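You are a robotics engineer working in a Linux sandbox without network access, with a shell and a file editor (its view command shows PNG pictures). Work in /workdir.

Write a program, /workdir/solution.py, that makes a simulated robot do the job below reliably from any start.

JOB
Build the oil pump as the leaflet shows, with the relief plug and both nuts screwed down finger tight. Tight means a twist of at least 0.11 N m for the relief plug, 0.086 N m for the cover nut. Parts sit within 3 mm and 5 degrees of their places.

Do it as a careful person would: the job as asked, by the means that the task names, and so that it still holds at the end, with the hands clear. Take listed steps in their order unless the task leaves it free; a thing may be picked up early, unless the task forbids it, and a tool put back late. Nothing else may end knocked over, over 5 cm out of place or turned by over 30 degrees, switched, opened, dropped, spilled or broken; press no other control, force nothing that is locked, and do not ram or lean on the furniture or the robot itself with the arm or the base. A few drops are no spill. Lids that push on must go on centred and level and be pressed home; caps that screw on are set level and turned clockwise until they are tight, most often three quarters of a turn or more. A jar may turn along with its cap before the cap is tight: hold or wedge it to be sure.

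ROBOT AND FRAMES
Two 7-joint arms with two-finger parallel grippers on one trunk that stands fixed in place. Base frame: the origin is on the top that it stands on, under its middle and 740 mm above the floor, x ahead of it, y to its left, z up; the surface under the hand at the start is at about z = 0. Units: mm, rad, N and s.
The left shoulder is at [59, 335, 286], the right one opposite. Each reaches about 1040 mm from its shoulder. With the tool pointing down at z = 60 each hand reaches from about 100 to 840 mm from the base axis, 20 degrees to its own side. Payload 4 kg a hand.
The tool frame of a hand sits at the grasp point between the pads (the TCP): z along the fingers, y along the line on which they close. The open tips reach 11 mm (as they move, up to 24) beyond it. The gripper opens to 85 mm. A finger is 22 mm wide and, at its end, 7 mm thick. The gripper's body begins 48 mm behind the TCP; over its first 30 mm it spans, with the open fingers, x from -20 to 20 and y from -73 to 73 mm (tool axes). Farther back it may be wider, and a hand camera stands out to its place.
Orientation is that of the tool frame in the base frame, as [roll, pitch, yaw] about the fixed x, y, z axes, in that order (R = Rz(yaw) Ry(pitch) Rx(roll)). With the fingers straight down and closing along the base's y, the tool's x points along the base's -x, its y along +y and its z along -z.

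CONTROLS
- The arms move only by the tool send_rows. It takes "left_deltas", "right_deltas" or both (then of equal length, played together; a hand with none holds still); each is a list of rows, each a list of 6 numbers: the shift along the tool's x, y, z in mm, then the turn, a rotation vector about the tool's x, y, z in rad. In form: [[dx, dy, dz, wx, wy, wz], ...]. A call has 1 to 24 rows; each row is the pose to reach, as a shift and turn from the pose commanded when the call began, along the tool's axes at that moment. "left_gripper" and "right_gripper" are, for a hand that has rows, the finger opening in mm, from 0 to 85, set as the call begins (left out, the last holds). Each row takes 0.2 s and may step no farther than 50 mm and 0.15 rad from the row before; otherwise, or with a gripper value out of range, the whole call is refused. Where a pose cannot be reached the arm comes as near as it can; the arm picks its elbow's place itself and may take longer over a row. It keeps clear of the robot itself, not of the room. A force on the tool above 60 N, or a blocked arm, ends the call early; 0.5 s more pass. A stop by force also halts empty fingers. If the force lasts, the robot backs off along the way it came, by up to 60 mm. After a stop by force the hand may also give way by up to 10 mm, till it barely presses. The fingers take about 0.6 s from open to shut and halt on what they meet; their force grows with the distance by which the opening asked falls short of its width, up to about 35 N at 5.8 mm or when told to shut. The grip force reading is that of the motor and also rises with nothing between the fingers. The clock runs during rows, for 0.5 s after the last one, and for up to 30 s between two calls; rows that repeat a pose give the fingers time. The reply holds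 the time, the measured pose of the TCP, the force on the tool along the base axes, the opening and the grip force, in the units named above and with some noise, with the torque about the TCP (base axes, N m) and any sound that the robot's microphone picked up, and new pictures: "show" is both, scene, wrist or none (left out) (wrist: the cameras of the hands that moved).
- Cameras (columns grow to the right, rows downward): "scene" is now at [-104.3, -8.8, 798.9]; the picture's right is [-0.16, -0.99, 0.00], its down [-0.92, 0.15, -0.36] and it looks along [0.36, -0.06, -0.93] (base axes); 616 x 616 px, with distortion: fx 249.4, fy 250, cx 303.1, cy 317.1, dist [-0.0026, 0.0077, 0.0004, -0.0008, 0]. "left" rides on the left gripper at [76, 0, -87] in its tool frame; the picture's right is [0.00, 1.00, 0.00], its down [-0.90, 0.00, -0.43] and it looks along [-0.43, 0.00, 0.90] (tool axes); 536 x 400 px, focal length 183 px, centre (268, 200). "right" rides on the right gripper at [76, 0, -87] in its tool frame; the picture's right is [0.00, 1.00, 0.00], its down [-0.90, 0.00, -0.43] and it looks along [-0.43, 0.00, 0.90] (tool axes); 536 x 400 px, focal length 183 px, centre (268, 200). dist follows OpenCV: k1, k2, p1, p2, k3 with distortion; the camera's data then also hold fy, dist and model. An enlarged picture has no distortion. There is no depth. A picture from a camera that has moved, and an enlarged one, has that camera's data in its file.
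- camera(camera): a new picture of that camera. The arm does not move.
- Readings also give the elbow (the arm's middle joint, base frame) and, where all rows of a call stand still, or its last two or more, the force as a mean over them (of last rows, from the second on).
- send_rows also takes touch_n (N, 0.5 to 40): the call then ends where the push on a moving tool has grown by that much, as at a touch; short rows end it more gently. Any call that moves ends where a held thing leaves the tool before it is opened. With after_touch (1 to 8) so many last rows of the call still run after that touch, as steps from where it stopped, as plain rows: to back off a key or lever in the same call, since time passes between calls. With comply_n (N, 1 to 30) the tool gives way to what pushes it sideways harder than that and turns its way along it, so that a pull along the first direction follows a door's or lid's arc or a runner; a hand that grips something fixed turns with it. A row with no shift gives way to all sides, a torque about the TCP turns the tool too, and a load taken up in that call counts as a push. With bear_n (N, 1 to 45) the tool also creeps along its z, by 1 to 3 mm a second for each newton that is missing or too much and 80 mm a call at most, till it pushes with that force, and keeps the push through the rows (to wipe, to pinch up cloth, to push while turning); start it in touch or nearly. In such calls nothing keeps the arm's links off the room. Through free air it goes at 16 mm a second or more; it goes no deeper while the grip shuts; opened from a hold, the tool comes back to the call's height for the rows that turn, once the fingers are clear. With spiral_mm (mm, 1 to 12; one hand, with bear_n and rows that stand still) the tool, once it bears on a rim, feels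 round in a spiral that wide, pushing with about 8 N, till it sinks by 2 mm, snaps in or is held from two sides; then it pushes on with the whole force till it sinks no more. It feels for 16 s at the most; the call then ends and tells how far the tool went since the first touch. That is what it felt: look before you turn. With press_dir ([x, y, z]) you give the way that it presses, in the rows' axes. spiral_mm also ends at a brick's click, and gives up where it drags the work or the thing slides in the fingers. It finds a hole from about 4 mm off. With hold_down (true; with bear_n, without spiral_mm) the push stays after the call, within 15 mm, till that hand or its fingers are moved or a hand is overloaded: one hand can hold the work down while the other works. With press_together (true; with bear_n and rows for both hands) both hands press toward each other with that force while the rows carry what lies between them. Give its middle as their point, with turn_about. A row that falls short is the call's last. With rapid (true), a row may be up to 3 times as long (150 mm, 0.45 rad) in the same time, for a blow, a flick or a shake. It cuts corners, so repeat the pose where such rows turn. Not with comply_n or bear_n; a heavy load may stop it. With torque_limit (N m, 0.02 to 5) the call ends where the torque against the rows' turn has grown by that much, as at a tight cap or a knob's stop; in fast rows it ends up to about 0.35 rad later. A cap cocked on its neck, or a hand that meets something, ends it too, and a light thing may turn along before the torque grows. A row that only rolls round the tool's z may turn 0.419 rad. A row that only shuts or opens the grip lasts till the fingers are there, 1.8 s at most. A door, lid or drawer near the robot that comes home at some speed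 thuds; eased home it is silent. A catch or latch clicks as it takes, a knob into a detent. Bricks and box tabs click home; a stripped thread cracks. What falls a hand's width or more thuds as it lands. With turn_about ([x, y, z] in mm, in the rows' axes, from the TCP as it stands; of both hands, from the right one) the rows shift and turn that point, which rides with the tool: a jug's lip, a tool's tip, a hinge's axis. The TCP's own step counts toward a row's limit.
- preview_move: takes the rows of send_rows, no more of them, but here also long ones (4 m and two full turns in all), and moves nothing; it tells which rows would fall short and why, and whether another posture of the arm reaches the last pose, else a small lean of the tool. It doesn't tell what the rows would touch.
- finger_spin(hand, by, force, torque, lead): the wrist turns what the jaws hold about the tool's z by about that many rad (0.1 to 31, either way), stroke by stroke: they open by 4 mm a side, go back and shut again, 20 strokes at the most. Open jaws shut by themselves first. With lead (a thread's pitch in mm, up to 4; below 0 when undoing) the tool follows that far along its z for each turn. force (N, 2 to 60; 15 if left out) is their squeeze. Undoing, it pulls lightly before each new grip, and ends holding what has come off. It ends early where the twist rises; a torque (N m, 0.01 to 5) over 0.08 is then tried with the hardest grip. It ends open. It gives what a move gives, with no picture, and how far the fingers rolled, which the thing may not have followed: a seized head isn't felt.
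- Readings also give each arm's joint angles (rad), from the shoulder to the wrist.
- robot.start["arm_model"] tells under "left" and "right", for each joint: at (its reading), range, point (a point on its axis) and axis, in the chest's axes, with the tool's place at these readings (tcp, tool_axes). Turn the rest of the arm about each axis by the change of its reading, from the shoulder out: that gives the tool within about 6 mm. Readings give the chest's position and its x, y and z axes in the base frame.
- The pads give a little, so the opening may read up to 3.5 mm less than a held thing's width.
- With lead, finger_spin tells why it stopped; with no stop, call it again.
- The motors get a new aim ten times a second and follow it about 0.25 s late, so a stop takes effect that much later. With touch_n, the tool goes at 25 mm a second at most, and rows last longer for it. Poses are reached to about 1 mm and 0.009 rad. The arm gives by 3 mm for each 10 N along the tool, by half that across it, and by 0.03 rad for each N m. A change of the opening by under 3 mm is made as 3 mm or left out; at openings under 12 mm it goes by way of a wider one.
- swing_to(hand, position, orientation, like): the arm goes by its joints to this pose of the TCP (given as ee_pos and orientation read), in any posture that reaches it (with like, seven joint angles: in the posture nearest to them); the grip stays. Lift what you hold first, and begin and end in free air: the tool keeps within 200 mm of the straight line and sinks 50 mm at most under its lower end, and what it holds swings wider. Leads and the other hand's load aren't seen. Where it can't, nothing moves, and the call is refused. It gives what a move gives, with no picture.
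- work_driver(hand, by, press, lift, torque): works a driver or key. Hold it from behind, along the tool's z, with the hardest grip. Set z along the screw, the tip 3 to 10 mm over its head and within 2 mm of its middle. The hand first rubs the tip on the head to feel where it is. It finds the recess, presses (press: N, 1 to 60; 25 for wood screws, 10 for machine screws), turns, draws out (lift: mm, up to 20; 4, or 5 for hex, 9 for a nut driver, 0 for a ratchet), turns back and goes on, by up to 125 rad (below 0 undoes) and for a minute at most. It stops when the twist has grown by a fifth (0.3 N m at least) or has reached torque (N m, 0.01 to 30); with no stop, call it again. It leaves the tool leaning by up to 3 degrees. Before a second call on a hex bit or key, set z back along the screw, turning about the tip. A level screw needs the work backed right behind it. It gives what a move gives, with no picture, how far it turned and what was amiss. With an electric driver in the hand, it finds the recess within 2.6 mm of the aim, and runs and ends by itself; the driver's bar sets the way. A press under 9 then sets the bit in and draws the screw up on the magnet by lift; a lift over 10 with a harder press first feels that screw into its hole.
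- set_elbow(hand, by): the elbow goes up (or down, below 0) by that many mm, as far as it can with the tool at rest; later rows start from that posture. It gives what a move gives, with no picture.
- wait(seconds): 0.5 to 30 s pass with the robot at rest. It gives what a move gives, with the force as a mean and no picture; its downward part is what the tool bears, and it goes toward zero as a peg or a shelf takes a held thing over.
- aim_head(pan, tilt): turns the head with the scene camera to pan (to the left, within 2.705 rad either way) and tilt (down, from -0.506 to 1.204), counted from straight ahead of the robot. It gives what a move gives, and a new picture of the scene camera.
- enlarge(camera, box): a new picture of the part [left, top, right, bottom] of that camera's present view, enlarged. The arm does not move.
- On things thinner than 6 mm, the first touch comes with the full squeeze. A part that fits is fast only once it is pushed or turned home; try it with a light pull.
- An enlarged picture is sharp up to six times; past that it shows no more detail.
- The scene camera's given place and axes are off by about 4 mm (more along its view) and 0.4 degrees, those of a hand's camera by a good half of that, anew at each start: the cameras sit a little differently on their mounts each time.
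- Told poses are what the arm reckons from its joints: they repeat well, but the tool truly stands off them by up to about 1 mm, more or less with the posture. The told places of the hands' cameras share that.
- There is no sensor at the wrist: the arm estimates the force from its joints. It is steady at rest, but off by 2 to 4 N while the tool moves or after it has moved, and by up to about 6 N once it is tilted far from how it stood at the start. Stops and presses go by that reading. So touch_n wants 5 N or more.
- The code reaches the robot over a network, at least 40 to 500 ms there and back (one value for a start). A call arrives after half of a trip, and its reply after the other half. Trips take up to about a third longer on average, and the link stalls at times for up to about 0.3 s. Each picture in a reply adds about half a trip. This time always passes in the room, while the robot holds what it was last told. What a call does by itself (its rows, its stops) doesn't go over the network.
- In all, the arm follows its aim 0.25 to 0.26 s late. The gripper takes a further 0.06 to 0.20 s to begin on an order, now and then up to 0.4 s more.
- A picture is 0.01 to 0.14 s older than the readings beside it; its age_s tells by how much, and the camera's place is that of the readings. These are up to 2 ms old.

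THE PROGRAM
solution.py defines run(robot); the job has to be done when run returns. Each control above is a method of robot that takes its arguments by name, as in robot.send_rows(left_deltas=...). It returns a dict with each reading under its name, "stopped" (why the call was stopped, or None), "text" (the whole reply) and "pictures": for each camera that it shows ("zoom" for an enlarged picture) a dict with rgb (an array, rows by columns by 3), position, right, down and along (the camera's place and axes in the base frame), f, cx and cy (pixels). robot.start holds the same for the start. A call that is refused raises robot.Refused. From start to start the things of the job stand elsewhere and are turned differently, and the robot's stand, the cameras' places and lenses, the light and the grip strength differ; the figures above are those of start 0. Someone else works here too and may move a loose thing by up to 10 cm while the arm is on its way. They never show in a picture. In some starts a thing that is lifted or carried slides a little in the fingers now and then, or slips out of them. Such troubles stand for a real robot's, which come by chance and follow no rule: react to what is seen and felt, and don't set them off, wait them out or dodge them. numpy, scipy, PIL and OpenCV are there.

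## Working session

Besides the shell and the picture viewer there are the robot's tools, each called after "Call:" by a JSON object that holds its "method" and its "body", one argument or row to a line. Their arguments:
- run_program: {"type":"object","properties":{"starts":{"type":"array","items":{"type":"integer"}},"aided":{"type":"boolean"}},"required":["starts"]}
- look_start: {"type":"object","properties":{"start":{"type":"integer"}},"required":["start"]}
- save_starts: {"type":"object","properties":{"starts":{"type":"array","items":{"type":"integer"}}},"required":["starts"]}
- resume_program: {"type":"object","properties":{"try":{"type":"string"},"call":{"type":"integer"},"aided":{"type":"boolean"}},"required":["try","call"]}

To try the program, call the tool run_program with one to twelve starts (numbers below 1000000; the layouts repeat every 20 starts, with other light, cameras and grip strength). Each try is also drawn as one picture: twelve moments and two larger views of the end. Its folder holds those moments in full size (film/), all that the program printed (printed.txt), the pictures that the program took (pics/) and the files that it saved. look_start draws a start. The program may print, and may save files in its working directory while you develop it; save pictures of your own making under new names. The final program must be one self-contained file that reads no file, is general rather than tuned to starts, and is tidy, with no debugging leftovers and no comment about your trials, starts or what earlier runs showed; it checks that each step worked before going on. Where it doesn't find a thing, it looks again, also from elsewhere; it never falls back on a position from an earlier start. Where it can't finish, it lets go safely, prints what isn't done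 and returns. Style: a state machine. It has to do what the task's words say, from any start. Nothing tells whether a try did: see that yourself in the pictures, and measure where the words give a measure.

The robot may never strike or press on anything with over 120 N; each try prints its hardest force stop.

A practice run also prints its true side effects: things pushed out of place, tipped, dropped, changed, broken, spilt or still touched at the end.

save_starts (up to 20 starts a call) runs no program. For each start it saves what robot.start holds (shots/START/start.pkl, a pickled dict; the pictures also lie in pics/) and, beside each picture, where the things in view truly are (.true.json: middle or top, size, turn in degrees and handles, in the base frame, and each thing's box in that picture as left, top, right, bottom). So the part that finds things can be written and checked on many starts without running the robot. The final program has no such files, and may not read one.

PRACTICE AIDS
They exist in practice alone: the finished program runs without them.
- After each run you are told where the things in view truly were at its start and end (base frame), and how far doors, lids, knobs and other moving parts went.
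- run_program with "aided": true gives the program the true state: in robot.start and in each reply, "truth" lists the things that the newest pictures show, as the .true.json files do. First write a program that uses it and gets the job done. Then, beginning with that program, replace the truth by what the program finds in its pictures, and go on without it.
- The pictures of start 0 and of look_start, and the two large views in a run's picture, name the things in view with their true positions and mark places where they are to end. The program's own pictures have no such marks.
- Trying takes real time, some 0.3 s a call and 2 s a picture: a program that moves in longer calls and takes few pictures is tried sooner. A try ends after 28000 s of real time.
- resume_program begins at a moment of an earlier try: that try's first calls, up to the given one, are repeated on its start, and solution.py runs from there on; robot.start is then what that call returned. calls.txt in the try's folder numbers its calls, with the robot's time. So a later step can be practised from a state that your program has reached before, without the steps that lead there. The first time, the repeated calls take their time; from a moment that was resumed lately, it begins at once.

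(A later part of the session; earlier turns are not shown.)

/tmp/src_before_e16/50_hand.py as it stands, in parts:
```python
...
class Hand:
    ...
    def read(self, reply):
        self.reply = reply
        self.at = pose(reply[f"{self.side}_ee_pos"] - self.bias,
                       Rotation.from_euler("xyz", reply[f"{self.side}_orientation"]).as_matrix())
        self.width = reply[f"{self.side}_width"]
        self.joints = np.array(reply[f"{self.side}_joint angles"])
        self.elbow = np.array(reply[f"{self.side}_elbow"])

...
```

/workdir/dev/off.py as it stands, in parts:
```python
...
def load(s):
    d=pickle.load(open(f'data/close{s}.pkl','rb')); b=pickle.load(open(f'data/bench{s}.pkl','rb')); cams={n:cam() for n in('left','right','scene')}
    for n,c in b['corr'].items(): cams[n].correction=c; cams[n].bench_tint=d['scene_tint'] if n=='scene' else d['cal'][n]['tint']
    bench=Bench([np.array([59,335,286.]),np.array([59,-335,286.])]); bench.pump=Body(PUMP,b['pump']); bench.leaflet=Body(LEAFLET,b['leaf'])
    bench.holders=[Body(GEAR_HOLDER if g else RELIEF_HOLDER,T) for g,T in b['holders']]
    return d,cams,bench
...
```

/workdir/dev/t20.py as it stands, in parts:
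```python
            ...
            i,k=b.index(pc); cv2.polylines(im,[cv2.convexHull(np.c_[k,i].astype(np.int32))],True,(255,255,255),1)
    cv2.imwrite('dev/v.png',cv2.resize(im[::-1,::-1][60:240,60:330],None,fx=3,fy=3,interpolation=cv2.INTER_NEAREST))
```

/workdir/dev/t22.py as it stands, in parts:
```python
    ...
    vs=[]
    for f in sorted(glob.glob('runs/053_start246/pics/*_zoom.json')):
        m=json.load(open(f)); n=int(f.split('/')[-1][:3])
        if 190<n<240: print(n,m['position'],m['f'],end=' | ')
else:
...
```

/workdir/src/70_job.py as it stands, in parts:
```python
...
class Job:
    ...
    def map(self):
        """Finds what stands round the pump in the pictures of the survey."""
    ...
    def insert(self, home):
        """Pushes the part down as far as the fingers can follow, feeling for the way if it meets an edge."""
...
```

View /workdir/runs/063_start305/film.png

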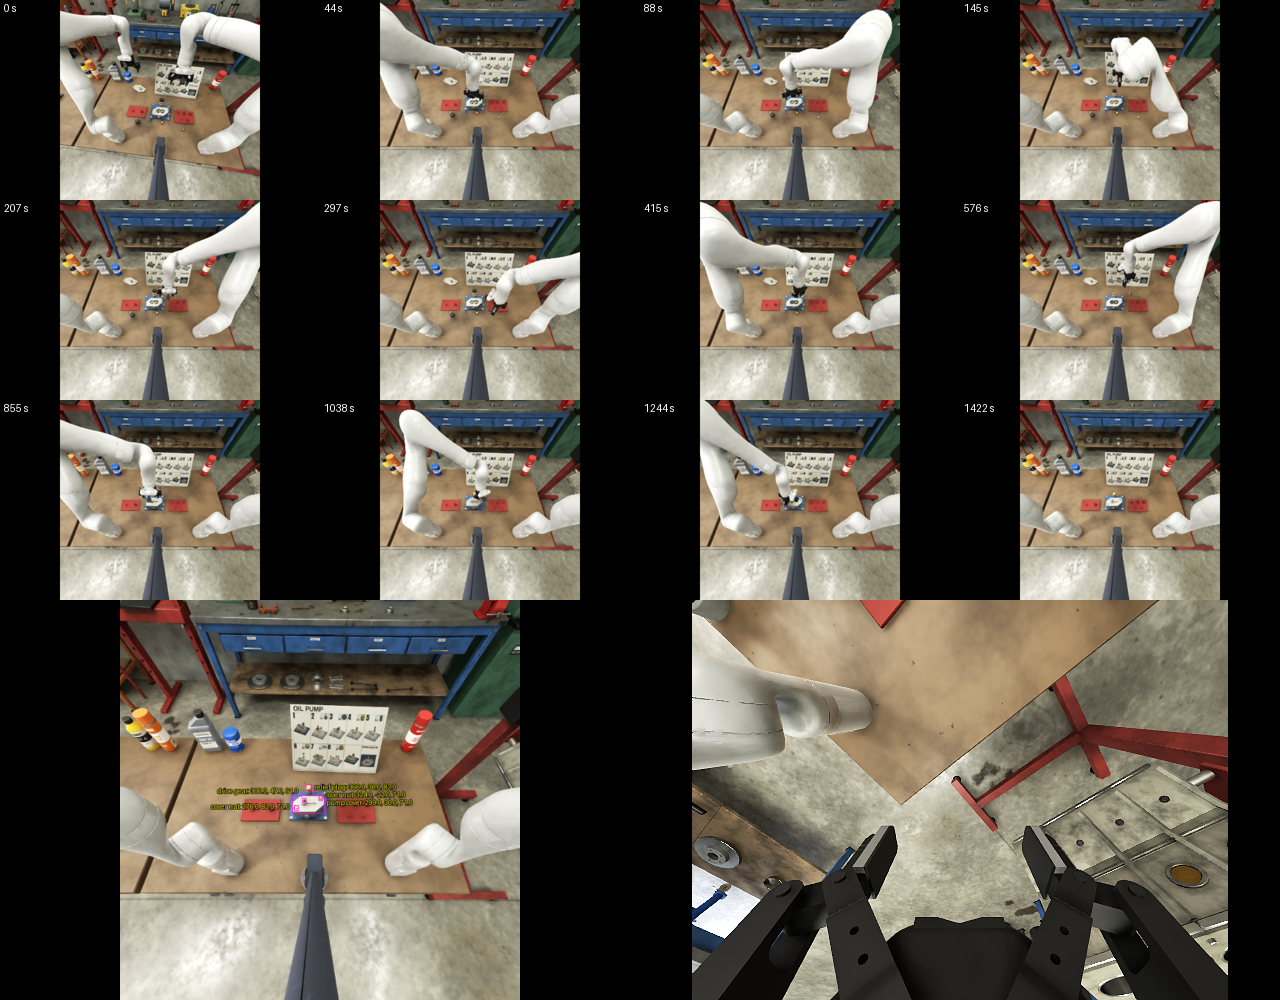

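```bash
cd /workdir && grep -n "def spin" -A28 solution.py && grep -n "^STEPS" -B24 -A14 solution.py && ls runs/063_start301/pics | head -20 && ls runs/063_start301/pics | wc -l && sed -n 150,260p runs/063_start301/calls.txt | tr '\n' ';' && cat dev/hook.py
```

```text
1194:    def spin(self, by, lead, torque=0.3):
1195-        """Turns the load about the tool's axis. Returns why it ended early, or an empty text."""
1196-        self.read(self.robot.finger_spin(hand=self.side, by=by, lead=lead, torque=torque))
1197-        self.aim, self.opening = self.at, self.width
1198-        return self.reply["stopped"] or ""
1199-
1200-    def is_fast(self):
1201-        """Whether the load holds against a light pull."""
1202-        start = self.aim
1203-        self.move(shifted(start, 4 * UP), 2, rest=1)
1204-        fast = self.at[2, 3] - start[2, 3] < 1.8
1205-        if fast:
1206-            self.send([shifted(self.aim, -4 * UP)])
1207-            self.aim = self.at
1208-        return fast
1209-
1210-    def set_fingers(self, opening):
1211-        return self.send([self.aim], opening)
1212-
1213-    def reaches(self, poses):
1214-        """Whether the arm can go through these poses from where it is."""
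1215-        some = [poses[int(k)] for k in np.linspace(0, len(poses) - 1, min(len(poses), 24))]
1216-        return "fall short" not in self.robot.preview_move(**{f"{self.side}_deltas": self.rows(some)})["text"]
1217-
1218-    def swing_to(self, T):
1219-        """Goes to a pose by the joints, ending with the elbow up."""
1220-        wrist = T[:3, 3] - WRIST_BACK * T[:3, 2]
1221-        _, _, bend, roll = self.posture(T)
1222-        like = [-self.outward * heading(wrist - self.shoulder), -0.1, 0.0, 1.5, 0.0, float(bend), float(roll)]
1349-@dataclass(frozen=True)
1350-class Step:
1351-    """A part and its seat. The heights are those of the part's foot."""
1352-    kind: Kind
1353-    at: tuple  # in the pump's frame
1354-    entry: float  # where it first fits something closely
1355-    inside: float  # under this it is past all that can catch it
1356-    let_go: float  # the fingers have to follow it this far
1357-    home: float
1358-    rim: float  # the level that the finger tips have to stay over
1359-    lead: float = 0.0  # the pitch of its thread
1360-    torque: float = 0.0  # the twist that it is tightened with, in N m
1361-
1362-    @property
1363-    def hover(self):
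1364-        """Where it is lined up."""
1365-        return max(self.entry, BODY_TOP) + 7
1366-
1367-    def entered(self, part, pump):
1368-        """Whether a part sits in the mouth of its seat or deeper."""
1369-        foot = apply(inverse(pump.pose), part.pose[:3, 3])
1370-        return spread(foot, self.at) < 2 and self.home - 2 < foot[2] < self.entry + 1
1371-
1372-
1373:STEPS = (Step(DRIVE, DRIVE_AT, 44, 27, 20, 18, BODY_TOP + 2),
1374-         Step(IDLER, IDLER_AT, BODY_TOP, 50, 45, 32, BODY_TOP),
1375-         Step(PLUNGER, TOWER_AT, TOWER_TOP, 66.1, 65.6, 18, TOWER_TOP),
1376-         Step(SPRING, TOWER_AT, TOWER_TOP, 66, 62, 38, TOWER_TOP),
1377-         Step(PLUG, TOWER_AT, TOWER_TOP, 78, 71.6, 71.6, TOWER_TOP + 1, lead=1.5, torque=0.19),
1378-         Step(COVER, (0, 0), 104, 65, BODY_TOP, BODY_TOP, BODY_TOP + 9),
1379-         *[Step(NUT, at, STUD_TOP, 72, 65, 65, 66.7, lead=1.25, torque=0.15) for at in STUDS_AT])
1380-
1381-
1382-def seat_poses(step, bench):
1383-    """The poses that a part may have when it is home."""
1384-    turns = np.arange(24) * TURN / 24
1385-    if step.kind is COVER:
1386-        turns = [0.0]
1387-    elif step.kind is IDLER:
000_left.json
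000_left.png
000_right.json
000_right.png
000_scene.json
000_scene.png
006_scene.json
006_scene.png
007_zoom.json
007_zoom.png
008_zoom.json
008_zoom.png
009_zoom.json
009_zoom.png
010_zoom.json
010_zoom.png
011_zoom.json
011_zoom.png
012_zoom.json
012_zoom.png
176
150 303.0 s preview_move;151 306.6 s send_rows;152 306.7 s enlarge;153 309.6 s send_rows;154 311.1 s send_rows;155 311.5 s preview_move;156 316.5 s send_rows;157 316.6 s enlarge;158 318.8 s send_rows;159 321.3 s send_rows;160 322.1 s send_rows;161 323.1 s send_rows;162 324.2 s send_rows;163 324.5 s preview_move;164 326.4 s send_rows;165 327.6 s send_rows;166 327.6 s enlarge;167 328.1 s preview_move;168 332.6 s send_rows;169 332.7 s enlarge;170 336.3 s preview_move;171 339.7 s send_rows;172 339.8 s enlarge;173 342.8 s send_rows;174 343.9 s send_rows;175 344.1 s preview_move;176 347.6 s send_rows;177 347.7 s enlarge;178 349.8 s send_rows;179 350.7 s send_rows;180 351.9 s send_rows;181 352.2 s preview_move;182 355.0 s send_rows;183 356.4 s send_rows;184 356.4 s enlarge;185 356.5 s enlarge;186 356.8 s preview_move;187 360.5 s send_rows;188 360.6 s enlarge;189 360.9 s preview_move;190 365.1 s send_rows;191 369.2 s send_rows;192 369.3 s enlarge;193 371.5 s preview_move;194 375.1 s send_rows;195 378.6 s send_rows;196 378.7 s enlarge;197 381.7 s send_rows;198 382.9 s send_rows;199 383.2 s preview_move;200 388.1 s send_rows;201 388.2 s enlarge;202 389.8 s send_rows;203 392.5 s send_rows;204 393.3 s send_rows;205 394.2 s send_rows;206 395.6 s send_rows;207 395.7 s preview_move;208 397.5 s send_rows;209 398.9 s send_rows;210 398.9 s enlarge;211 399.6 s preview_move;212 401.3 s send_rows;213 401.4 s enlarge;214 403.2 s preview_move;215 406.3 s send_rows;216 406.4 s enlarge;217 409.4 s send_rows;218 410.6 s send_rows;219 410.9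 s preview_move;220 414.8 s send_rows;221 414.9 s enlarge;222 416.4 s send_rows;223 419.4 s send_rows;224 420.1 s send_rows;225 421.1 s send_rows;226 422.5 s send_rows;227 422.6 s preview_move;228 424.6 s send_rows;229 426.0 s send_rows;230 426.0 s enlarge;231 426.7 s preview_move;232 428.9 s send_rows;233 428.9 s enlarge;234 430.1 s preview_move;235 432.6 s send_rows;236 432.7 s enlarge;237 435.7 s send_rows;238 436.8 s send_rows;239 437.0 s preview_move;240 442.0 s send_rows;241 442.0 s enlarge;242 443.6 s send_rows;243 445.2 s send_rows;244 446.0 s send_rows;245 451.7 s send_rows;246 452.4 s send_rows;247 453.8 s send_rows;248 454.6 s send_rows;249 485.3 s finger_spin;250 516.4 s finger_spin;251 517.5 s send_rows;252 548.5 s finger_spin;253 573.6 s finger_spin;254 574.9 s send_rows;255 576.0 s send_rows;256 576.2 s preview_move;257 578.0 s send_rows;258 579.5 s send_rows;259 579.6 s enlarge;260 579.8 s preview_move;
# ---- development hooks
import pickle,time,os,traceback
np.set_printoptions(precision=2,suppress=True,linewidth=220)
CLK=[0.0,0]; JOB=[]
def log(*a): open('log.txt','a').write(f'{CLK[0]:6.1f} '+' '.join(f'{x:.2f}' if isinstance(x,float) else str(x) for x in a)+'\n')
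VIEWS=[]
_enl=Camera.enlarge
def _enlarge(self,place,point,radius,in_front=()):
    v=_enl(self,place,point,radius,in_front); v.n=len(VIEWS); VIEWS.append(0); return v
Camera.enlarge=_enlarge
def pk(v): return dict(pic={k:x for k,x in v.picture.items() if k!='rgb'},png=cv2.imencode('.png',v.rgb)[1],told=v.told,clear=np.packbits(v.clear),cam=v.camera.name,corr=v.camera.correction,tint=v.camera.bench_tint,n=v.n)
SH={PUMP:'PUMP',LEAFLET:'LEAFLET',GEAR_HOLDER:'GEAR_HOLDER',RELIEF_HOLDER:'RELIEF_HOLDER',DRIVE:'DRIVE',IDLER:'IDLER',PLUNGER:'PLUNGER',SPRING:'SPRING',PLUG:'PLUG',COVER:'COVER',NUT:'NUT'}
def pb(b): return b and (SH[b.shape],b.pose)
def pbench():
    b=JOB[0].bench; return dict(pump=pb(b.pump),leaflet=pb(b.leaflet),holders=[pb(x) for x in b.holders],parts=[pb(x) for x in b.parts],seated=[pb(x) for x in b.seated],unknown=np.packbits(b.unknown),bare=np.packbits(b.bare))
def dump(tag,views,bodies,**more):
    pickle.dump(dict(tag=tag,views=[pk(v) for v in views],bodies=[pb(b) for b in bodies],bench=pbench(),**more),open(f'v{views[0].n:03d}_{tag}.pkl','wb'))
def deg(R): return np.degrees(rotvec(R))
def desc(b): return b and f'{b.shape.name.split()[-1]} {b.middle} t{np.degrees(np.arccos(np.clip(b.axis[2],-1,1))):.0f}'
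_read=Hand.read
def _rd(self,reply):
    _read(self,reply); CLK[0]=reply['clock']
    for k in reply:
        if any(w in k for w in('sound','hear','left the','micro')): log('  !!',k,reply[k])
Hand.read=_rd
def _reaches(self,poses):
    some = [poses[int(k)] for k in np.linspace(0, len(poses) - 1, min(len(poses), 24))]
    t=self.robot.preview_move(**{f"{self.side}_deltas": self.rows(some)})["text"]
    if 'fall short' in t: log('  PREVIEW',poses[-1][:3,3],t[:260].replace('\n',' '))
    return 'fall short' not in t
Hand.reaches=_reaches
_send=Hand.send
def _sd(self,poses,opening=None,**o):
    e=_send(self,poses,opening,**o)
    if e or o or self.load or opening==0:
        d=inverse(poses[-1])@self.at; x=[f'{k}: {v}' for k,v in self.reply.items() if not k.startswith(('left_','right_','chest','head','text','clock','pictures','truth','stopped','left joints','right joints'))]
        foot=apply(inverse(JOB[0].bench.pump.pose),self.held.pose[:3,3]) if self.load else self.at[:3,3]
        log('   send',len(poses),','.join(o),'foot' if self.load else 'at',foot,'err',d[:3,3],deg(d[:3,:3]),'w',float(self.width),'F',np.array(self.reply[f'{self.side}_ft_force']),(e or '').replace('the force on the tool changed by as much as was asked','TOUCH').split('; the comm')[0][:120],*x)
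    return e
Hand.send=_sd
_tr=travel
def travel(hand,bench,goal,opening=None,then=()):
    a=hand.at[:3,3].round(); ok=_tr(hand,bench,goal,opening,then)
    if ok:
        wrist=hand.at[:3,3]-WRIST_BACK*hand.at[:3,2]; span=np.linalg.norm(wrist-hand.shoulder); line=(wrist-hand.shoulder)/span; along=(span**2+UPPER_ARM**2-FOREARM**2)/(2*span)
        e=hand.shoulder+along*line+np.sqrt(max(UPPER_ARM**2-along**2,1))*unit(UP-line*line[2])
        log('   travel',hand.side,JOB[0].state.name,a,hand.at[:3,3].round(),hand.joints,hand.elbow.round(),'off',round(np.linalg.norm(e-hand.elbow)))
    return ok
_sw=Hand.swing_to
def _swing(self,T):
    j=self.joints; t=CLK[0]; _sw(self,T); log('   swing',self.side,j,'->',self.joints,float(CLK[0]-t))
Hand.swing_to=_swing
_spin=Hand.spin
def _sp(self,*a):
    r=_spin(self,*a); log('   spin',a,'foot',apply(inverse(JOB[0].bench.pump.pose),self.held.pose[:3,3]),'tilt',float(np.degrees(np.arccos(-self.at[2,2]))),'w',float(self.width),self.reply.get('fingers rolled'),self.reply.get('strokes'),self.reply['stopped'],self.joints,self.elbow.round()); return r
Hand.spin=_sp
_rec=recognise
def recognise(spot,views,bench):
    b=_rec(spot,views,bench); log('  spot',views[0].n,spot.kinds[0].name.split()[-1],spot.middle,float(spot.merit),'->',desc(b),support(b,views,bench.near(b.middle,80)) if b else '')
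    dump('rec',views,[b],spot=([SH[k] for k in spot.kinds],spot.middle,spot.merit,spot.reach)); return b
_cal=calibrate
def calibrate(p,views):
    b=_cal(p,views); c=views[0].camera.correction; log('  cal',views[0].n,b.pose[:3,3],float(np.degrees(heading(b.pose[:3,0]))),support(b,views),c[:3,3],deg(c[:3,:3])); dump('cal',views,[b]); return b
_fih=find_in_hand
def find_in_hand(hand,view,others):
    q,b=_fih(hand,view,others); h=hand.held; A=hand.at[:3,:3]
    log('  in hand',view.n,q,support(h,[view],others),'shift',(b.middle-h.middle)@A,'turn',deg(b.pose[:3,:3]@h.pose[:3,:3].T)@A); dump('hand',[view],[b,h],at=hand.at,width=hand.width); return q,b
_fis=find_in_seat
def find_in_seat(step,home,views,others):
    q,b=_fis(step,home,views,others); d=inverse(JOB[0].bench.pump.pose)@b.pose
    log('  in seat',views[0].n,q,d[:3,3]-[*step.at,step.home],'turn',deg(b.pose[:3,:3]@home[:3,:3].T),'colour',colour_share(b,views,others)); dump('seat',views,[b],home=home,step=STEPS.index(step)); return q,b
_bf=best_fit
def best_fit(bodies,views,reaches,doubt,others=(),frame=None):
    q,b=_bf(bodies,views,reaches,doubt,others,frame)
    if doubt is RESTING: log('  hover',views[0].n,q,b.middle-bodies[0].middle,deg(b.pose[:3,:3]@bodies[0].pose[:3,:3].T)); dump('hover',views,[b,bodies[0]])
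    return q,b
_fit=fit
def fit(body,views,reaches,doubt=FREE,others=(),frame=None,camera_doubt=None):
    b=_fit(body,views,reaches,doubt,others,frame,camera_doubt)
    if doubt is NEARLY_FIXED: log('  pump',support(b,views,others),(b.pose@inverse(body.pose)@frame-frame)[:3,3],deg(b.pose[:3,:3]@body.pose[:3,:3].T)[2:])
    return b
_ns=Job.note_spots
def _note(self,views):
    n=len(self.spots); _ns(self,views); log('  spots',views[0].n,[(s.kinds[0].name.split()[-1][:5],*map(int,s.middle[:2]),round(float(s.merit),1)) for s in self.spots[n:]][:24]); dump('spots',views,[])
Job.note_spots=_note
def _wrap(name):
    f=getattr(Job,name)
    def g(self):
        if name not in('find','search'): log(name.upper(),self.steps[0].kind.name if self.steps else '',self.hand and self.hand.side)
        try: r=f(self)
        except Exception as e:
            log('TROUBLE',name,repr(e)[:300])
            if not isinstance(e,(Trouble,self.robot.Refused)): log(traceback.format_exc())
            raise
        if name=='choose':
            p=self.plan; T=p.grasp; log('  plan',p.hand.side,'seat' if p.seats else 'STAGE',desc(p.part),'lean',float(np.degrees(np.arccos(np.clip(-T[2,2],-1,1)))),'w',p.grip.width,float(p.opening),'tips',float(p.grip.corners[:,2].min()))
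        return r
    setattr(Job,name,g)
for _s in State:
    if _s is not State.END: _wrap(_s.name.lower())
import io,zlib,base64,copy,sys,types
class Counting:
    def __init__(s,r): s.r=r; s.start=r.start; s.Refused=r.Refused
    def __getattr__(s,k):
        def call(**a):
            out=getattr(s.r,k)(**a); CLK[1]+=1; return out
        return call
def freeze(job):
    m=sys.modules.setdefault(Job.__module__,types.ModuleType('x'))
    for n in('Hand','Camera','Bench','Body','Plan','Grip','Spot'): setattr(m,n,globals()[n])
    class P(pickle.Pickler):
        def persistent_id(s,o):
            if o is job.robot: return 'robot'
            if isinstance(o,Shape): return SH.get(o) or ('POST' if o is POST else 'COLUMN')
            if o is job.overview: return 'list'
            if o is job.head_aims: return 'aims'
            if o is job.bench.cells: return 'cells'
            if isinstance(o,Step): return f'step{STEPS.index(o)}'
            if isinstance(o,np.ndarray) and o.ndim==3 and o.dtype==np.uint8: return f'zeros{o.shape}'
            if isinstance(o,(Iterator,State)): return 'iter'
    b=io.BytesIO(); P(b).dump(job.__dict__); return zlib.compress(b.getvalue())
def thaw(data,robot):
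    class U(pickle.Unpickler):
        def find_class(s,m,n): return globals()[n] if n in('Hand','Camera','Bench','Body','Plan','Grip','Spot') else super().find_class(m,n)
        def persistent_load(s,k):
            if k.startswith('zeros'): return np.zeros(eval(k[5:]),np.uint8)
            if k.startswith('step'): return STEPS[int(k[4:])]
            return dict(robot=robot,list=[],aims=itertools.cycle(HEAD_AIMS),iter=iter(()),cells=Bench([]).cells).get(k,globals().get(k))
    j=Job.__new__(Job); j.failed=[]; j.put_downs=0; j.felt_home=j.tight=False; j.__dict__.update(U(io.BytesIO(zlib.decompress(data))).load()); return j
def _keep(name):
    f=getattr(Job,name)
    def g(self):
        try: open(f's{CLK[1]:04d}_{name}.z','wb').write(freeze(self))
        except Exception as e: log('freeze failed',repr(e))
        return f(self)
    setattr(Job,name,g)
for _s in('find','choose','seat','screw','check','set_down','drag','push_home'): _keep(_s)
def run(robot):
    t0=time.time(); robot=Counting(robot); first=State.START
    if 'FROZEN' in globals(): j=thaw(base64.b64decode(FROZEN[0]),robot); first=State[FROZEN[1]]; CLK[1]=FROZEN[2]
    else: j=Job(robot)
    JOB.append(j)
    if 'experiment' in globals(): experiment(j)
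    else: j.state=first; j.run()
    print(f'clock {CLK[0]:.0f} views {len(VIEWS)} real {time.time()-t0:.0f}')
```

```bash
cd /workdir && cat runs/063_start301/pics/210_zoom.json && cat > dev/t40.py <<'E'
import json,glob,re,sys
import numpy as np, cv2
ends={300:((366,-70),(300,-70)),301:((366,-70),(300,-70)),302:((366,-170),(300,-170)),303:((366,-170),(300,-170)),304:((366,30),(300,30)),305:((366,30),(300,30)),306:((266,130),(200,130)),307:((366,130),(300,130)),308:((366,30),(300,30)),309:((266,230),(200,230)),310:((366,-70),(300,-70)),311:((351,187),(304,234))}
S=170
rows=[]
for s,(tw,c) in ends.items():
    d=f'runs/063_start{s}'
    spins=[int(l.split()[0]) for l in open(d+'/calls.txt') if 'finger_spin' in l]
    tops=[];after=[];zs=[]
    for f in sorted(glob.glob(d+'/pics/*_zoom.json')):
        j=json.load(open(f)); n=int(re.findall(r'(\d+)_zoom',f)[0])
        p=np.array(j['position']); R=np.array([j['right'],j['down'],j['along']])
        im=f[:-4]+'png'
        def proj(P):
            q=R@(np.array(P,float)-p); return np.array([j['f']*q[0]/q[2]+j['cx'],j['f']*q[1]/q[2]+j['cy']]),q[2]
        zs.append((n,im,proj,j))
        w=np.array([*tw,79.])-p
        if n<spins[0] and np.hypot(*w[:2])<0.2*-w[2] and -w[2]<260 and j['f']>600: tops.append(zs[-1])
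    def crop(z,P,r):
        n,im,proj,j=z; I=cv2.imread(im); u,dep=proj(P); h=j['f']*r/dep
        M=np.array([[S/2/h,0,S/2-u[0]*S/2/h],[0,S/2/h,S/2-u[1]*S/2/h]])
        o=cv2.warpAffine(I,M,(S,S),flags=cv2.INTER_AREA); cv2.putText(o,f'{s}:{n}',(2,12),0,0.42,(0,255,255),1); return o
    row=[crop(z,(*tw,70),18) for z in tops[-2:]]
    while len(row)<2: row.insert(0,np.zeros((S,S,3),np.uint8))
    # the view just before the plug is set on, and the last view
    pre=[z for z in zs if z[0]<spins[0]][-1]
    row.append(crop(pre,((tw[0]+2*c[0])/3,(tw[1]+2*c[1])/3,57),62))
    rows.append(np.hstack(row))
img=np.vstack([np.hstack(rows[i:i+3]) for i in range(0,12,3)])
cv2.imwrite('dev/v.png',img); print(img.shape)
E
python dev/t40.py
```

```text
cat: runs/063_start301/pics/210_zoom.json: No such file or directory
python3.13: can't open file '/workdir/dev/t40.py': [Errno 2] No such file or directory
```

```bash
cd /workdir && ls runs/063_start301/pics | grep png | tr '\n' ' '; echo; grep -c enlarge runs/063_start301/calls.txt; cat runs/063_start301/pics/007_zoom.json
```

```text
000_left.png 000_right.png 000_scene.png 006_scene.png 007_zoom.png 008_zoom.png 009_zoom.png 010_zoom.png 011_zoom.png 012_zoom.png 013_zoom.png 018_zoom.png 022_zoom.png 027_zoom.png 030_zoom.png 031_zoom.png 041_zoom.png 045_zoom.png 050_zoom.png 053_zoom.png 054_zoom.png 058_zoom.png 063_zoom.png 067_zoom.png 070_zoom.png 071_zoom.png 075_zoom.png 080_zoom.png 084_zoom.png 085_zoom.png 088_zoom.png 092_zoom.png 096_zoom.png 099_zoom.png 104_zoom.png 108_zoom.png 111_zoom.png 114_zoom.png 118_zoom.png 121_zoom.png 126_zoom.png 129_zoom.png 130_zoom.png 135_zoom.png 136_zoom.png 141_zoom.png 147_zoom.png 150_zoom.png 153_zoom.png 157_zoom.png 162_zoom.png 172_zoom.png 175_zoom.png 179_zoom.png 184_zoom.png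 194_zoom.png 197_zoom.png 201_zoom.png 206_zoom.png 213_zoom.png 214_zoom.png 218_zoom.png 222_zoom.png 226_zoom.png 232_zoom.png 241_zoom.png 244_zoom.png 248_zoom.png 253_zoom.png 263_zoom.png 266_zoom.png 269_zoom.png 274_zoom.png 297_zoom.png 300_zoom.png 304_zoom.png 309_zoom.png 319_zoom.png 323_zoom.png 326_zoom.png 332_zoom.png 355_zoom.png 358_zoom.png 361_zoom.png 367_zoom.png 369_zoom.png 391_zoom.png 394_zoom.png 
84
{"position": [-96.3, 0.0, 804.8], "right": [0.0008, -1.0, 0.0], "down": [-0.8911, -0.0008, -0.4539], "along": [0.4539, 0.0004, -0.8911], "f": 351.4, "cx": 306.8, "cy": 313.5, "age_s": 0.035}
```

```bash
cd /workdir && cat > dev/t40.py <<'E'
import json,glob,re,sys
import numpy as np, cv2
ends={300:((366,-70),(300,-70)),301:((366,-70),(300,-70)),302:((366,-170),(300,-170)),303:((366,-170),(300,-170)),304:((366,30),(300,30)),305:((366,30),(300,30)),306:((266,130),(200,130)),307:((366,130),(300,130)),308:((366,30),(300,30)),309:((266,230),(200,230)),310:((366,-70),(300,-70)),311:((351,187),(304,234))}
S=170
rows=[]
for s,(tw,c) in ends.items():
    d=f'runs/063_start{s}'
    L=open(d+'/calls.txt').read().splitlines()
    spins=[int(l.split()[0]) for l in L if 'finger_spin' in l]
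    enl=[int(l.split()[0]) for l in L if l.endswith('enlarge')]
    files=sorted(glob.glob(d+'/pics/*_zoom.json'))
    print(s,len(enl),len(files),len(spins))
    tops=[];zs=[]
    for n,f in zip(enl,files):
        j=json.load(open(f))
        p=np.array(j['position']); R=np.array([j['right'],j['down'],j['along']])
        def proj(P,j=j,p=p,R=R):
            q=R@(np.array(P,float)-p); return np.array([j['f']*q[0]/q[2]+j['cx'],j['f']*q[1]/q[2]+j['cy']]),q[2]
        zs.append((n,f[:-4]+'png',proj,j))
        w=np.array([*tw,79.])-p
        if n<spins[0] and np.hypot(*w[:2])<0.2*-w[2] and -w[2]<260 and j['f']>600: tops.append(zs[-1])
    def crop(z,P,r):
        n,im,proj,j=z; I=cv2.imread(im); u,dep=proj(P); h=j['f']*r/dep
        M=np.array([[S/2/h,0,S/2-u[0]*S/2/h],[0,S/2/h,S/2-u[1]*S/2/h]])
        o=cv2.warpAffine(I,M,(S,S),flags=cv2.INTER_AREA); cv2.putText(o,f'{s}:{n}',(2,12),0,0.42,(0,255,255),1); return o
    row=[crop(z,(*tw,70),18) for z in tops[-2:]]
    while len(row)<2: row.insert(0,np.zeros((S,S,3),np.uint8))
    post=[z for z in zs if z[0]>spins[0]]
    # the first view of the cover's seat: both gears before the cover goes on
    cand=[z for z in zs if z[0]<spins[0] and z[3]['position'][2]<330]
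    def ok(z):
        I=cv2.imread(z[1]); u,dep=z[2]((*c,57)); h=z[3]['f']*36/dep
        return dep>0 and h<u[0]<I.shape[1]-h and h<u[1]<I.shape[0]-h and h>60
    pre=[z for z in cand if ok(z)][-1]
    row.append(crop(pre,(*c,57),48))
    rows.append(np.hstack(row))
img=np.vstack([np.hstack(rows[i:i+3]) for i in range(0,12,3)])
cv2.imwrite('dev/v.png',img); print(img.shape)
E
python dev/t40.py
```

```text
300 81 81 16
301 84 84 16
302 113 113 16
303 147 147 16
304 103 103 16
305 103 103 16
306 100 100 16
307 83 83 16
308 87 87 16
309 98 98 16
310 84 84 16
311 97 97 16
(680, 1530, 3)
```

View /workdir/dev/v.png

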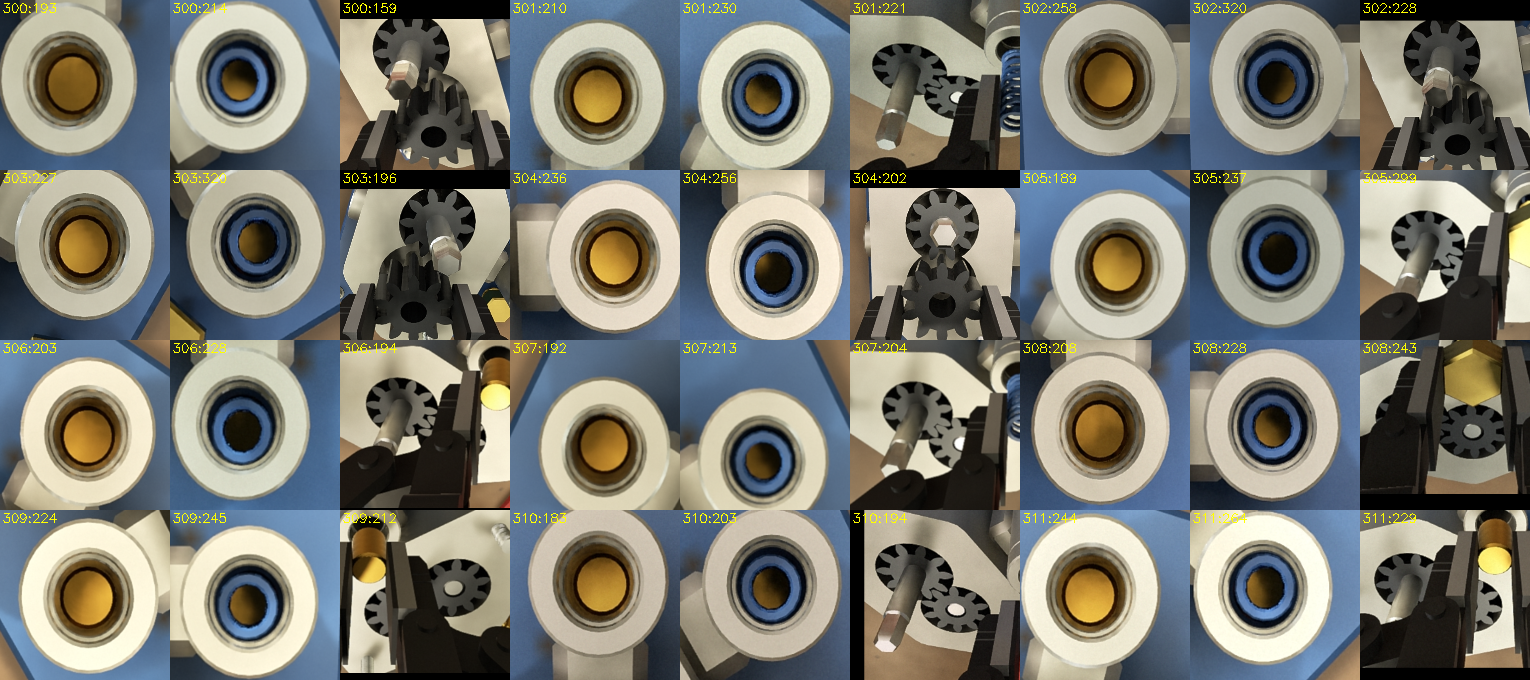

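```bash
cd /workdir && cat > dev/t41.py <<'E'
import glob,sys,numpy as np,cv2
s,a,b=map(int,sys.argv[1:4]); S=int(sys.argv[4]); W=int(sys.argv[5])
d=glob.glob(f'runs/063_start{s}')[0]
L=open(d+'/calls.txt').read().splitlines()
enl=[int(l.split()[0]) for l in L if l.endswith('enlarge')]
T=[]
for n,f in zip(enl,sorted(glob.glob(d+'/pics/*_zoom.png'))):
    if a<=n<=b:
        I=cv2.imread(f); k=S/max(I.shape[:2]); I=cv2.resize(I,None,fx=k,fy=k,interpolation=cv2.INTER_AREA)
        o=np.zeros((S,S,3),np.uint8); o[:I.shape[0],:I.shape[1]]=I[:S,:S]; cv2.putText(o,str(n),(2,14),0,0.5,(0,255,255),1); T.append(o)
while len(T)%W: T.append(np.zeros((S,S,3),np.uint8))
cv2.imwrite(sys.argv[6],np.vstack([np.hstack(T[i:i+W]) for i in range(0,len(T),W)])); print(len(T))
E
python dev/t41.py 303 200 322 200 8 dev/v303.png
cat > dev/t42.py <<'E'
import json,glob,numpy as np,cv2
cases={300:[(375,-215,11)],304:[(275,331,19)],306:[(157,-210,6)],307:[(541,350,14)]}
S=130; rows=[]
for s,Ps in cases.items():
    d=f'runs/063_start{s}'
    L=open(d+'/calls.txt').read().splitlines()
    enl=[int(l.split()[0]) for l in L if l.endswith('enlarge')]
    T=[]
    for n,f in zip(enl,sorted(glob.glob(d+'/pics/*_zoom.json'))):
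        j=json.load(open(f)); p=np.array(j['position']); R=np.array([j['right'],j['down'],j['along']])
        q=R@(np.array(Ps[0],float)-p)
        if q[2]<=0: continue
        u=np.array([j['f']*q[0]/q[2]+j['cx'],j['f']*q[1]/q[2]+j['cy']]); I=cv2.imread(f[:-4]+'png')
        if not(20<u[0]<I.shape[1]-20 and 20<u[1]<I.shape[0]-20) or j['f']/q[2]<1.0: continue
        h=j['f']*(110 if s==307 else 60)/q[2]
        M=np.array([[S/2/h,0,S/2-u[0]*S/2/h],[0,S/2/h,S/2-u[1]*S/2/h]])
        o=cv2.warpAffine(I,M,(S,S),flags=cv2.INTER_AREA); cv2.putText(o,f'{s}:{n}',(2,12),0,0.42,(0,255,255),1); cv2.drawMarker(o,(S//2,S//2),(255,0,255),0,8); T.append(o)
    T=T[-12:]
    while len(T)<12: T.append(np.zeros((S,S,3),np.uint8))
    rows.append(np.hstack(T))
cv2.imwrite('dev/v.png',np.vstack(rows))
E
python dev/t42.py
```

```text
40
```

View /workdir/dev/v303.png

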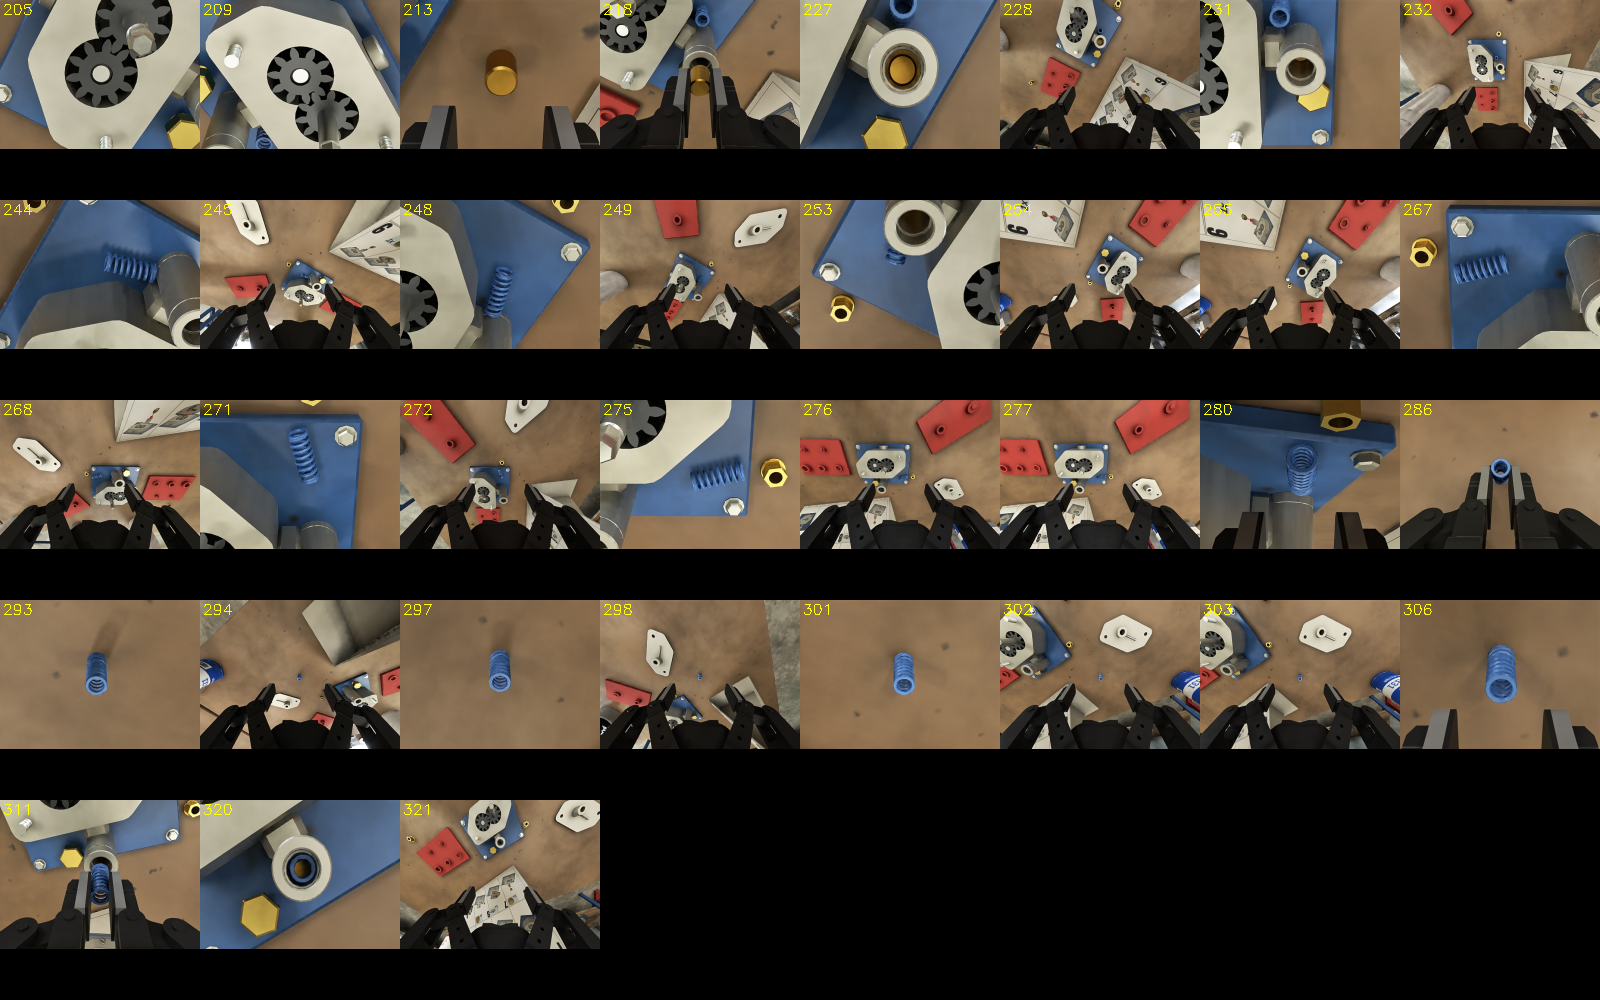

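View /workdir/dev/v.png

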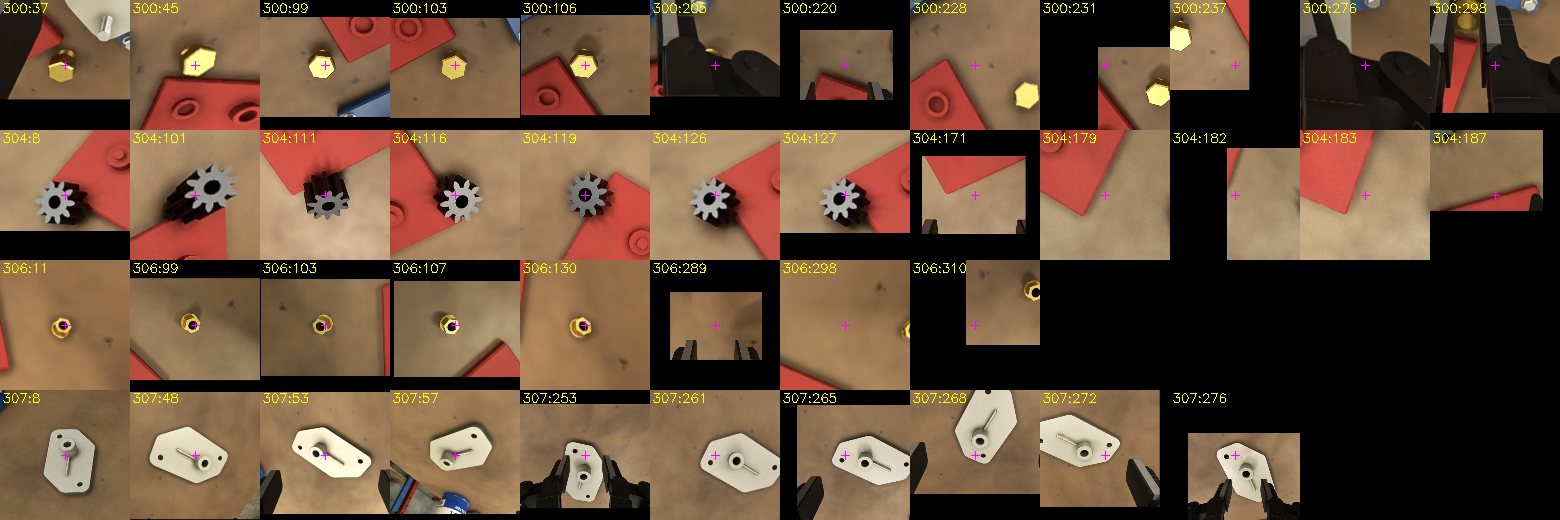

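```bash
cd /workdir && cat > solution.py <<'E'
import numpy as np
def run(robot):
    s=robot.start
    print(s.get('stopped'), '|', [l for l in s['text'].splitlines() if 'roll' in l or 'twist' in l or 'stroke' in l])
    side=min(('left','right'),key=lambda h:s[f'{h}_ee_pos'][2])
    w=s[f'{side}_width']
    def go(rows,**k): return robot.send_rows(**{f'{side}_deltas':rows},**k)
    z=[0]*6
    r=go([z]*4,**{f'{side}_gripper':0}); r=robot.wait(seconds=1.5)
    m0=r[f'{side}_moment'][2]; y0=r[f'{side}_orientation'][2]
    print('width',r[f'{side}_width'],'moment',m0)
    limit=0.115 if r[f'{side}_width']>17 else 0.09
    for k in range(16):
        go([[0,0,0,0,0,0.005]]*2); r=robot.wait(seconds=1.0)
        m=r[f'{side}_moment'][2]-m0
        print(k,round(np.degrees((r[f'{side}_orientation'][2]-y0+np.pi)%(2*np.pi)-np.pi),2),round(m,3),end='; ')
        if abs(m)>limit: break
    go([z]*3,**{f'{side}_gripper':w})
    go([[0,0,-15*k,0,0,0] for k in range(1,6)])
    robot.camera(camera=side)
E
grep finger_spin runs/063_start309/calls.txt | tr '\n' ';'
```

```text
287 704.3 s finger_spin;288 736.3 s finger_spin;290 769.6 s finger_spin;291 786.4 s finger_spin;348 955.7 s finger_spin;349 987.5 s finger_spin;350 1019.5 s finger_spin;351 1051.5 s finger_spin;352 1083.1 s finger_spin;354 1110.8 s finger_spin;433 1326.1 s finger_spin;434 1368.5 s finger_spin;435 1411.6 s finger_spin;437 1454.9 s finger_spin;439 1498.9 s finger_spin;440 1539.1 s finger_spin;
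```

Call:
{"method": "resume_program", "body": {
  "try": "063_start300",
  "call": 257
}}

```text
start 300: the program ran to its end; ended at 643 s after 9 calls; force stops 0; side effects: none; picture: runs/064_start300/film.png
truly, at the start (base frame, mm): drive gear middle [188.0, 187.0, 43.0], turned -170.0 degrees; idler gear middle [290.0, 37.0, 13.0], turned 164.0 degrees; relief plunger middle [183.0, -181.0, 10.0], turned -166.0 degrees; relief spring middle [440.0, -20.0, 16.0], turned 156.0 degrees; pump cover middle [540.0, 78.0, 14.0], turned 136.0 degrees; relief plug middle [375.0, -215.0, 11.0], turned -99.0 degrees; cover nut middle [165.0, 30.0, 6.0], turned -73.0 degrees; cover nut middle [376.0, -382.0, 6.0], turned -76.0 degrees; leaflet middle [581.0, -255.0, 133.0], turned -89.0 degrees; pump gear holder middle [272.0, 141.0, 13.0], turned -77.0 degrees; relief valve holder middle [295.0, -285.0, 11.0], turned -90.0 degrees; oil filter middle [680.0, 330.0, 55.0], turned -90.0 degrees; engine oil bottle middle [670.0, 450.0, 112.0], turned -82.0 degrees
truly, at the end (base frame, mm): drive gear middle [300.0, -53.0, 61.0], turned 164.0 degrees; idler gear middle [300.0, -87.0, 45.0], turned 143.0 degrees; relief spring middle [365.0, -70.0, 54.0], turned 151.0 degrees; pump cover middle [540.0, 78.0, 14.0], turned 136.0 degrees; relief plug middle [366.0, -70.0, 82.0], turned -73.0 degrees; cover nut middle [165.0, 30.0, 6.0], turned -73.0 degrees; cover nut middle [376.0, -382.0, 6.0], turned -76.0 degrees; relief valve holder middle [295.0, -285.0, 11.0], turned -90.0 degrees; pump gear holder middle [272.0, 141.0, 13.0], turned -77.0 degrees; leaflet middle [581.0, -255.0, 133.0], turned -89.0 degrees
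the twist at the wrist rose to the torque asked for | ['fingers rolled: 2.67', 'strokes: 4', 'stopped: the twist at the wrist rose to the torque asked for']
width 22.0 moment 0.03
0 0.0 0.01; 1 -0.17 0.15;
```

Call:
{"method": "resume_program", "body": {
  "try": "063_start300",
  "call": 344
}}

```text
start 300: the program ran to its end; ended at 1009 s after 37 calls; force stops 0; side effects: none; picture: runs/065_start300/film.png
truly, at the start (base frame, mm): drive gear middle [188.0, 187.0, 43.0], turned -170.0 degrees; idler gear middle [290.0, 37.0, 13.0], turned 164.0 degrees; relief plunger middle [183.0, -181.0, 10.0], turned -166.0 degrees; relief spring middle [440.0, -20.0, 16.0], turned 156.0 degrees; pump cover middle [540.0, 78.0, 14.0], turned 136.0 degrees; relief plug middle [375.0, -215.0, 11.0], turned -99.0 degrees; cover nut middle [165.0, 30.0, 6.0], turned -73.0 degrees; cover nut middle [376.0, -382.0, 6.0], turned -76.0 degrees; leaflet middle [581.0, -255.0, 133.0], turned -89.0 degrees; pump gear holder middle [272.0, 141.0, 13.0], turned -77.0 degrees; relief valve holder middle [295.0, -285.0, 11.0], turned -90.0 degrees; oil filter middle [680.0, 330.0, 55.0], turned -90.0 degrees; engine oil bottle middle [670.0, 450.0, 112.0], turned -82.0 degrees
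truly, at the end (base frame, mm): drive gear middle [300.0, -53.0, 61.0], turned 164.0 degrees; pump cover middle [300.0, -70.0, 71.0], turned -91.0 degrees; relief plug middle [366.0, -70.0, 82.0], turned -72.0 degrees; cover nut middle [324.0, -122.0, 71.0], turned -115.0 degrees; pump gear holder middle [272.0, 141.0, 13.0], turned -77.0 degrees; relief valve holder middle [295.0, -285.0, 11.0], turned -90.0 degrees; leaflet middle [581.0, -255.0, 133.0], turned -89.0 degrees
the jaws are shut, and hold nothing | ['fingers rolled: 0.0', 'strokes: 0']
width 0.0 moment 0.06
0 0.0 -0.01; 1 -0.46 -0.02; 2 -0.97 0.0; 3 -0.97 -0.01; 4 -1.49 0.02; 5 -1.49 0.01; 6 -2.01 0.04; 7 -2.01 0.04; 8 -2.46 0.09; 9 -2.98 0.06; 10 -2.98 0.07; 11 -3.5 0.08; 12 -3.5 0.08; 13 -3.9 0.09; 14 -3.9 0.09; 15 -4.35 0.08;
```

```bash
cd /workdir && cp solution.py dev/x_twist.py && cp dev/final_candidate_4.py solution.py && cmp solution.py runs/063_start300/solution.py && echo "restored: identical to the tested program"
```

```text
restored: identical to the tested program
```

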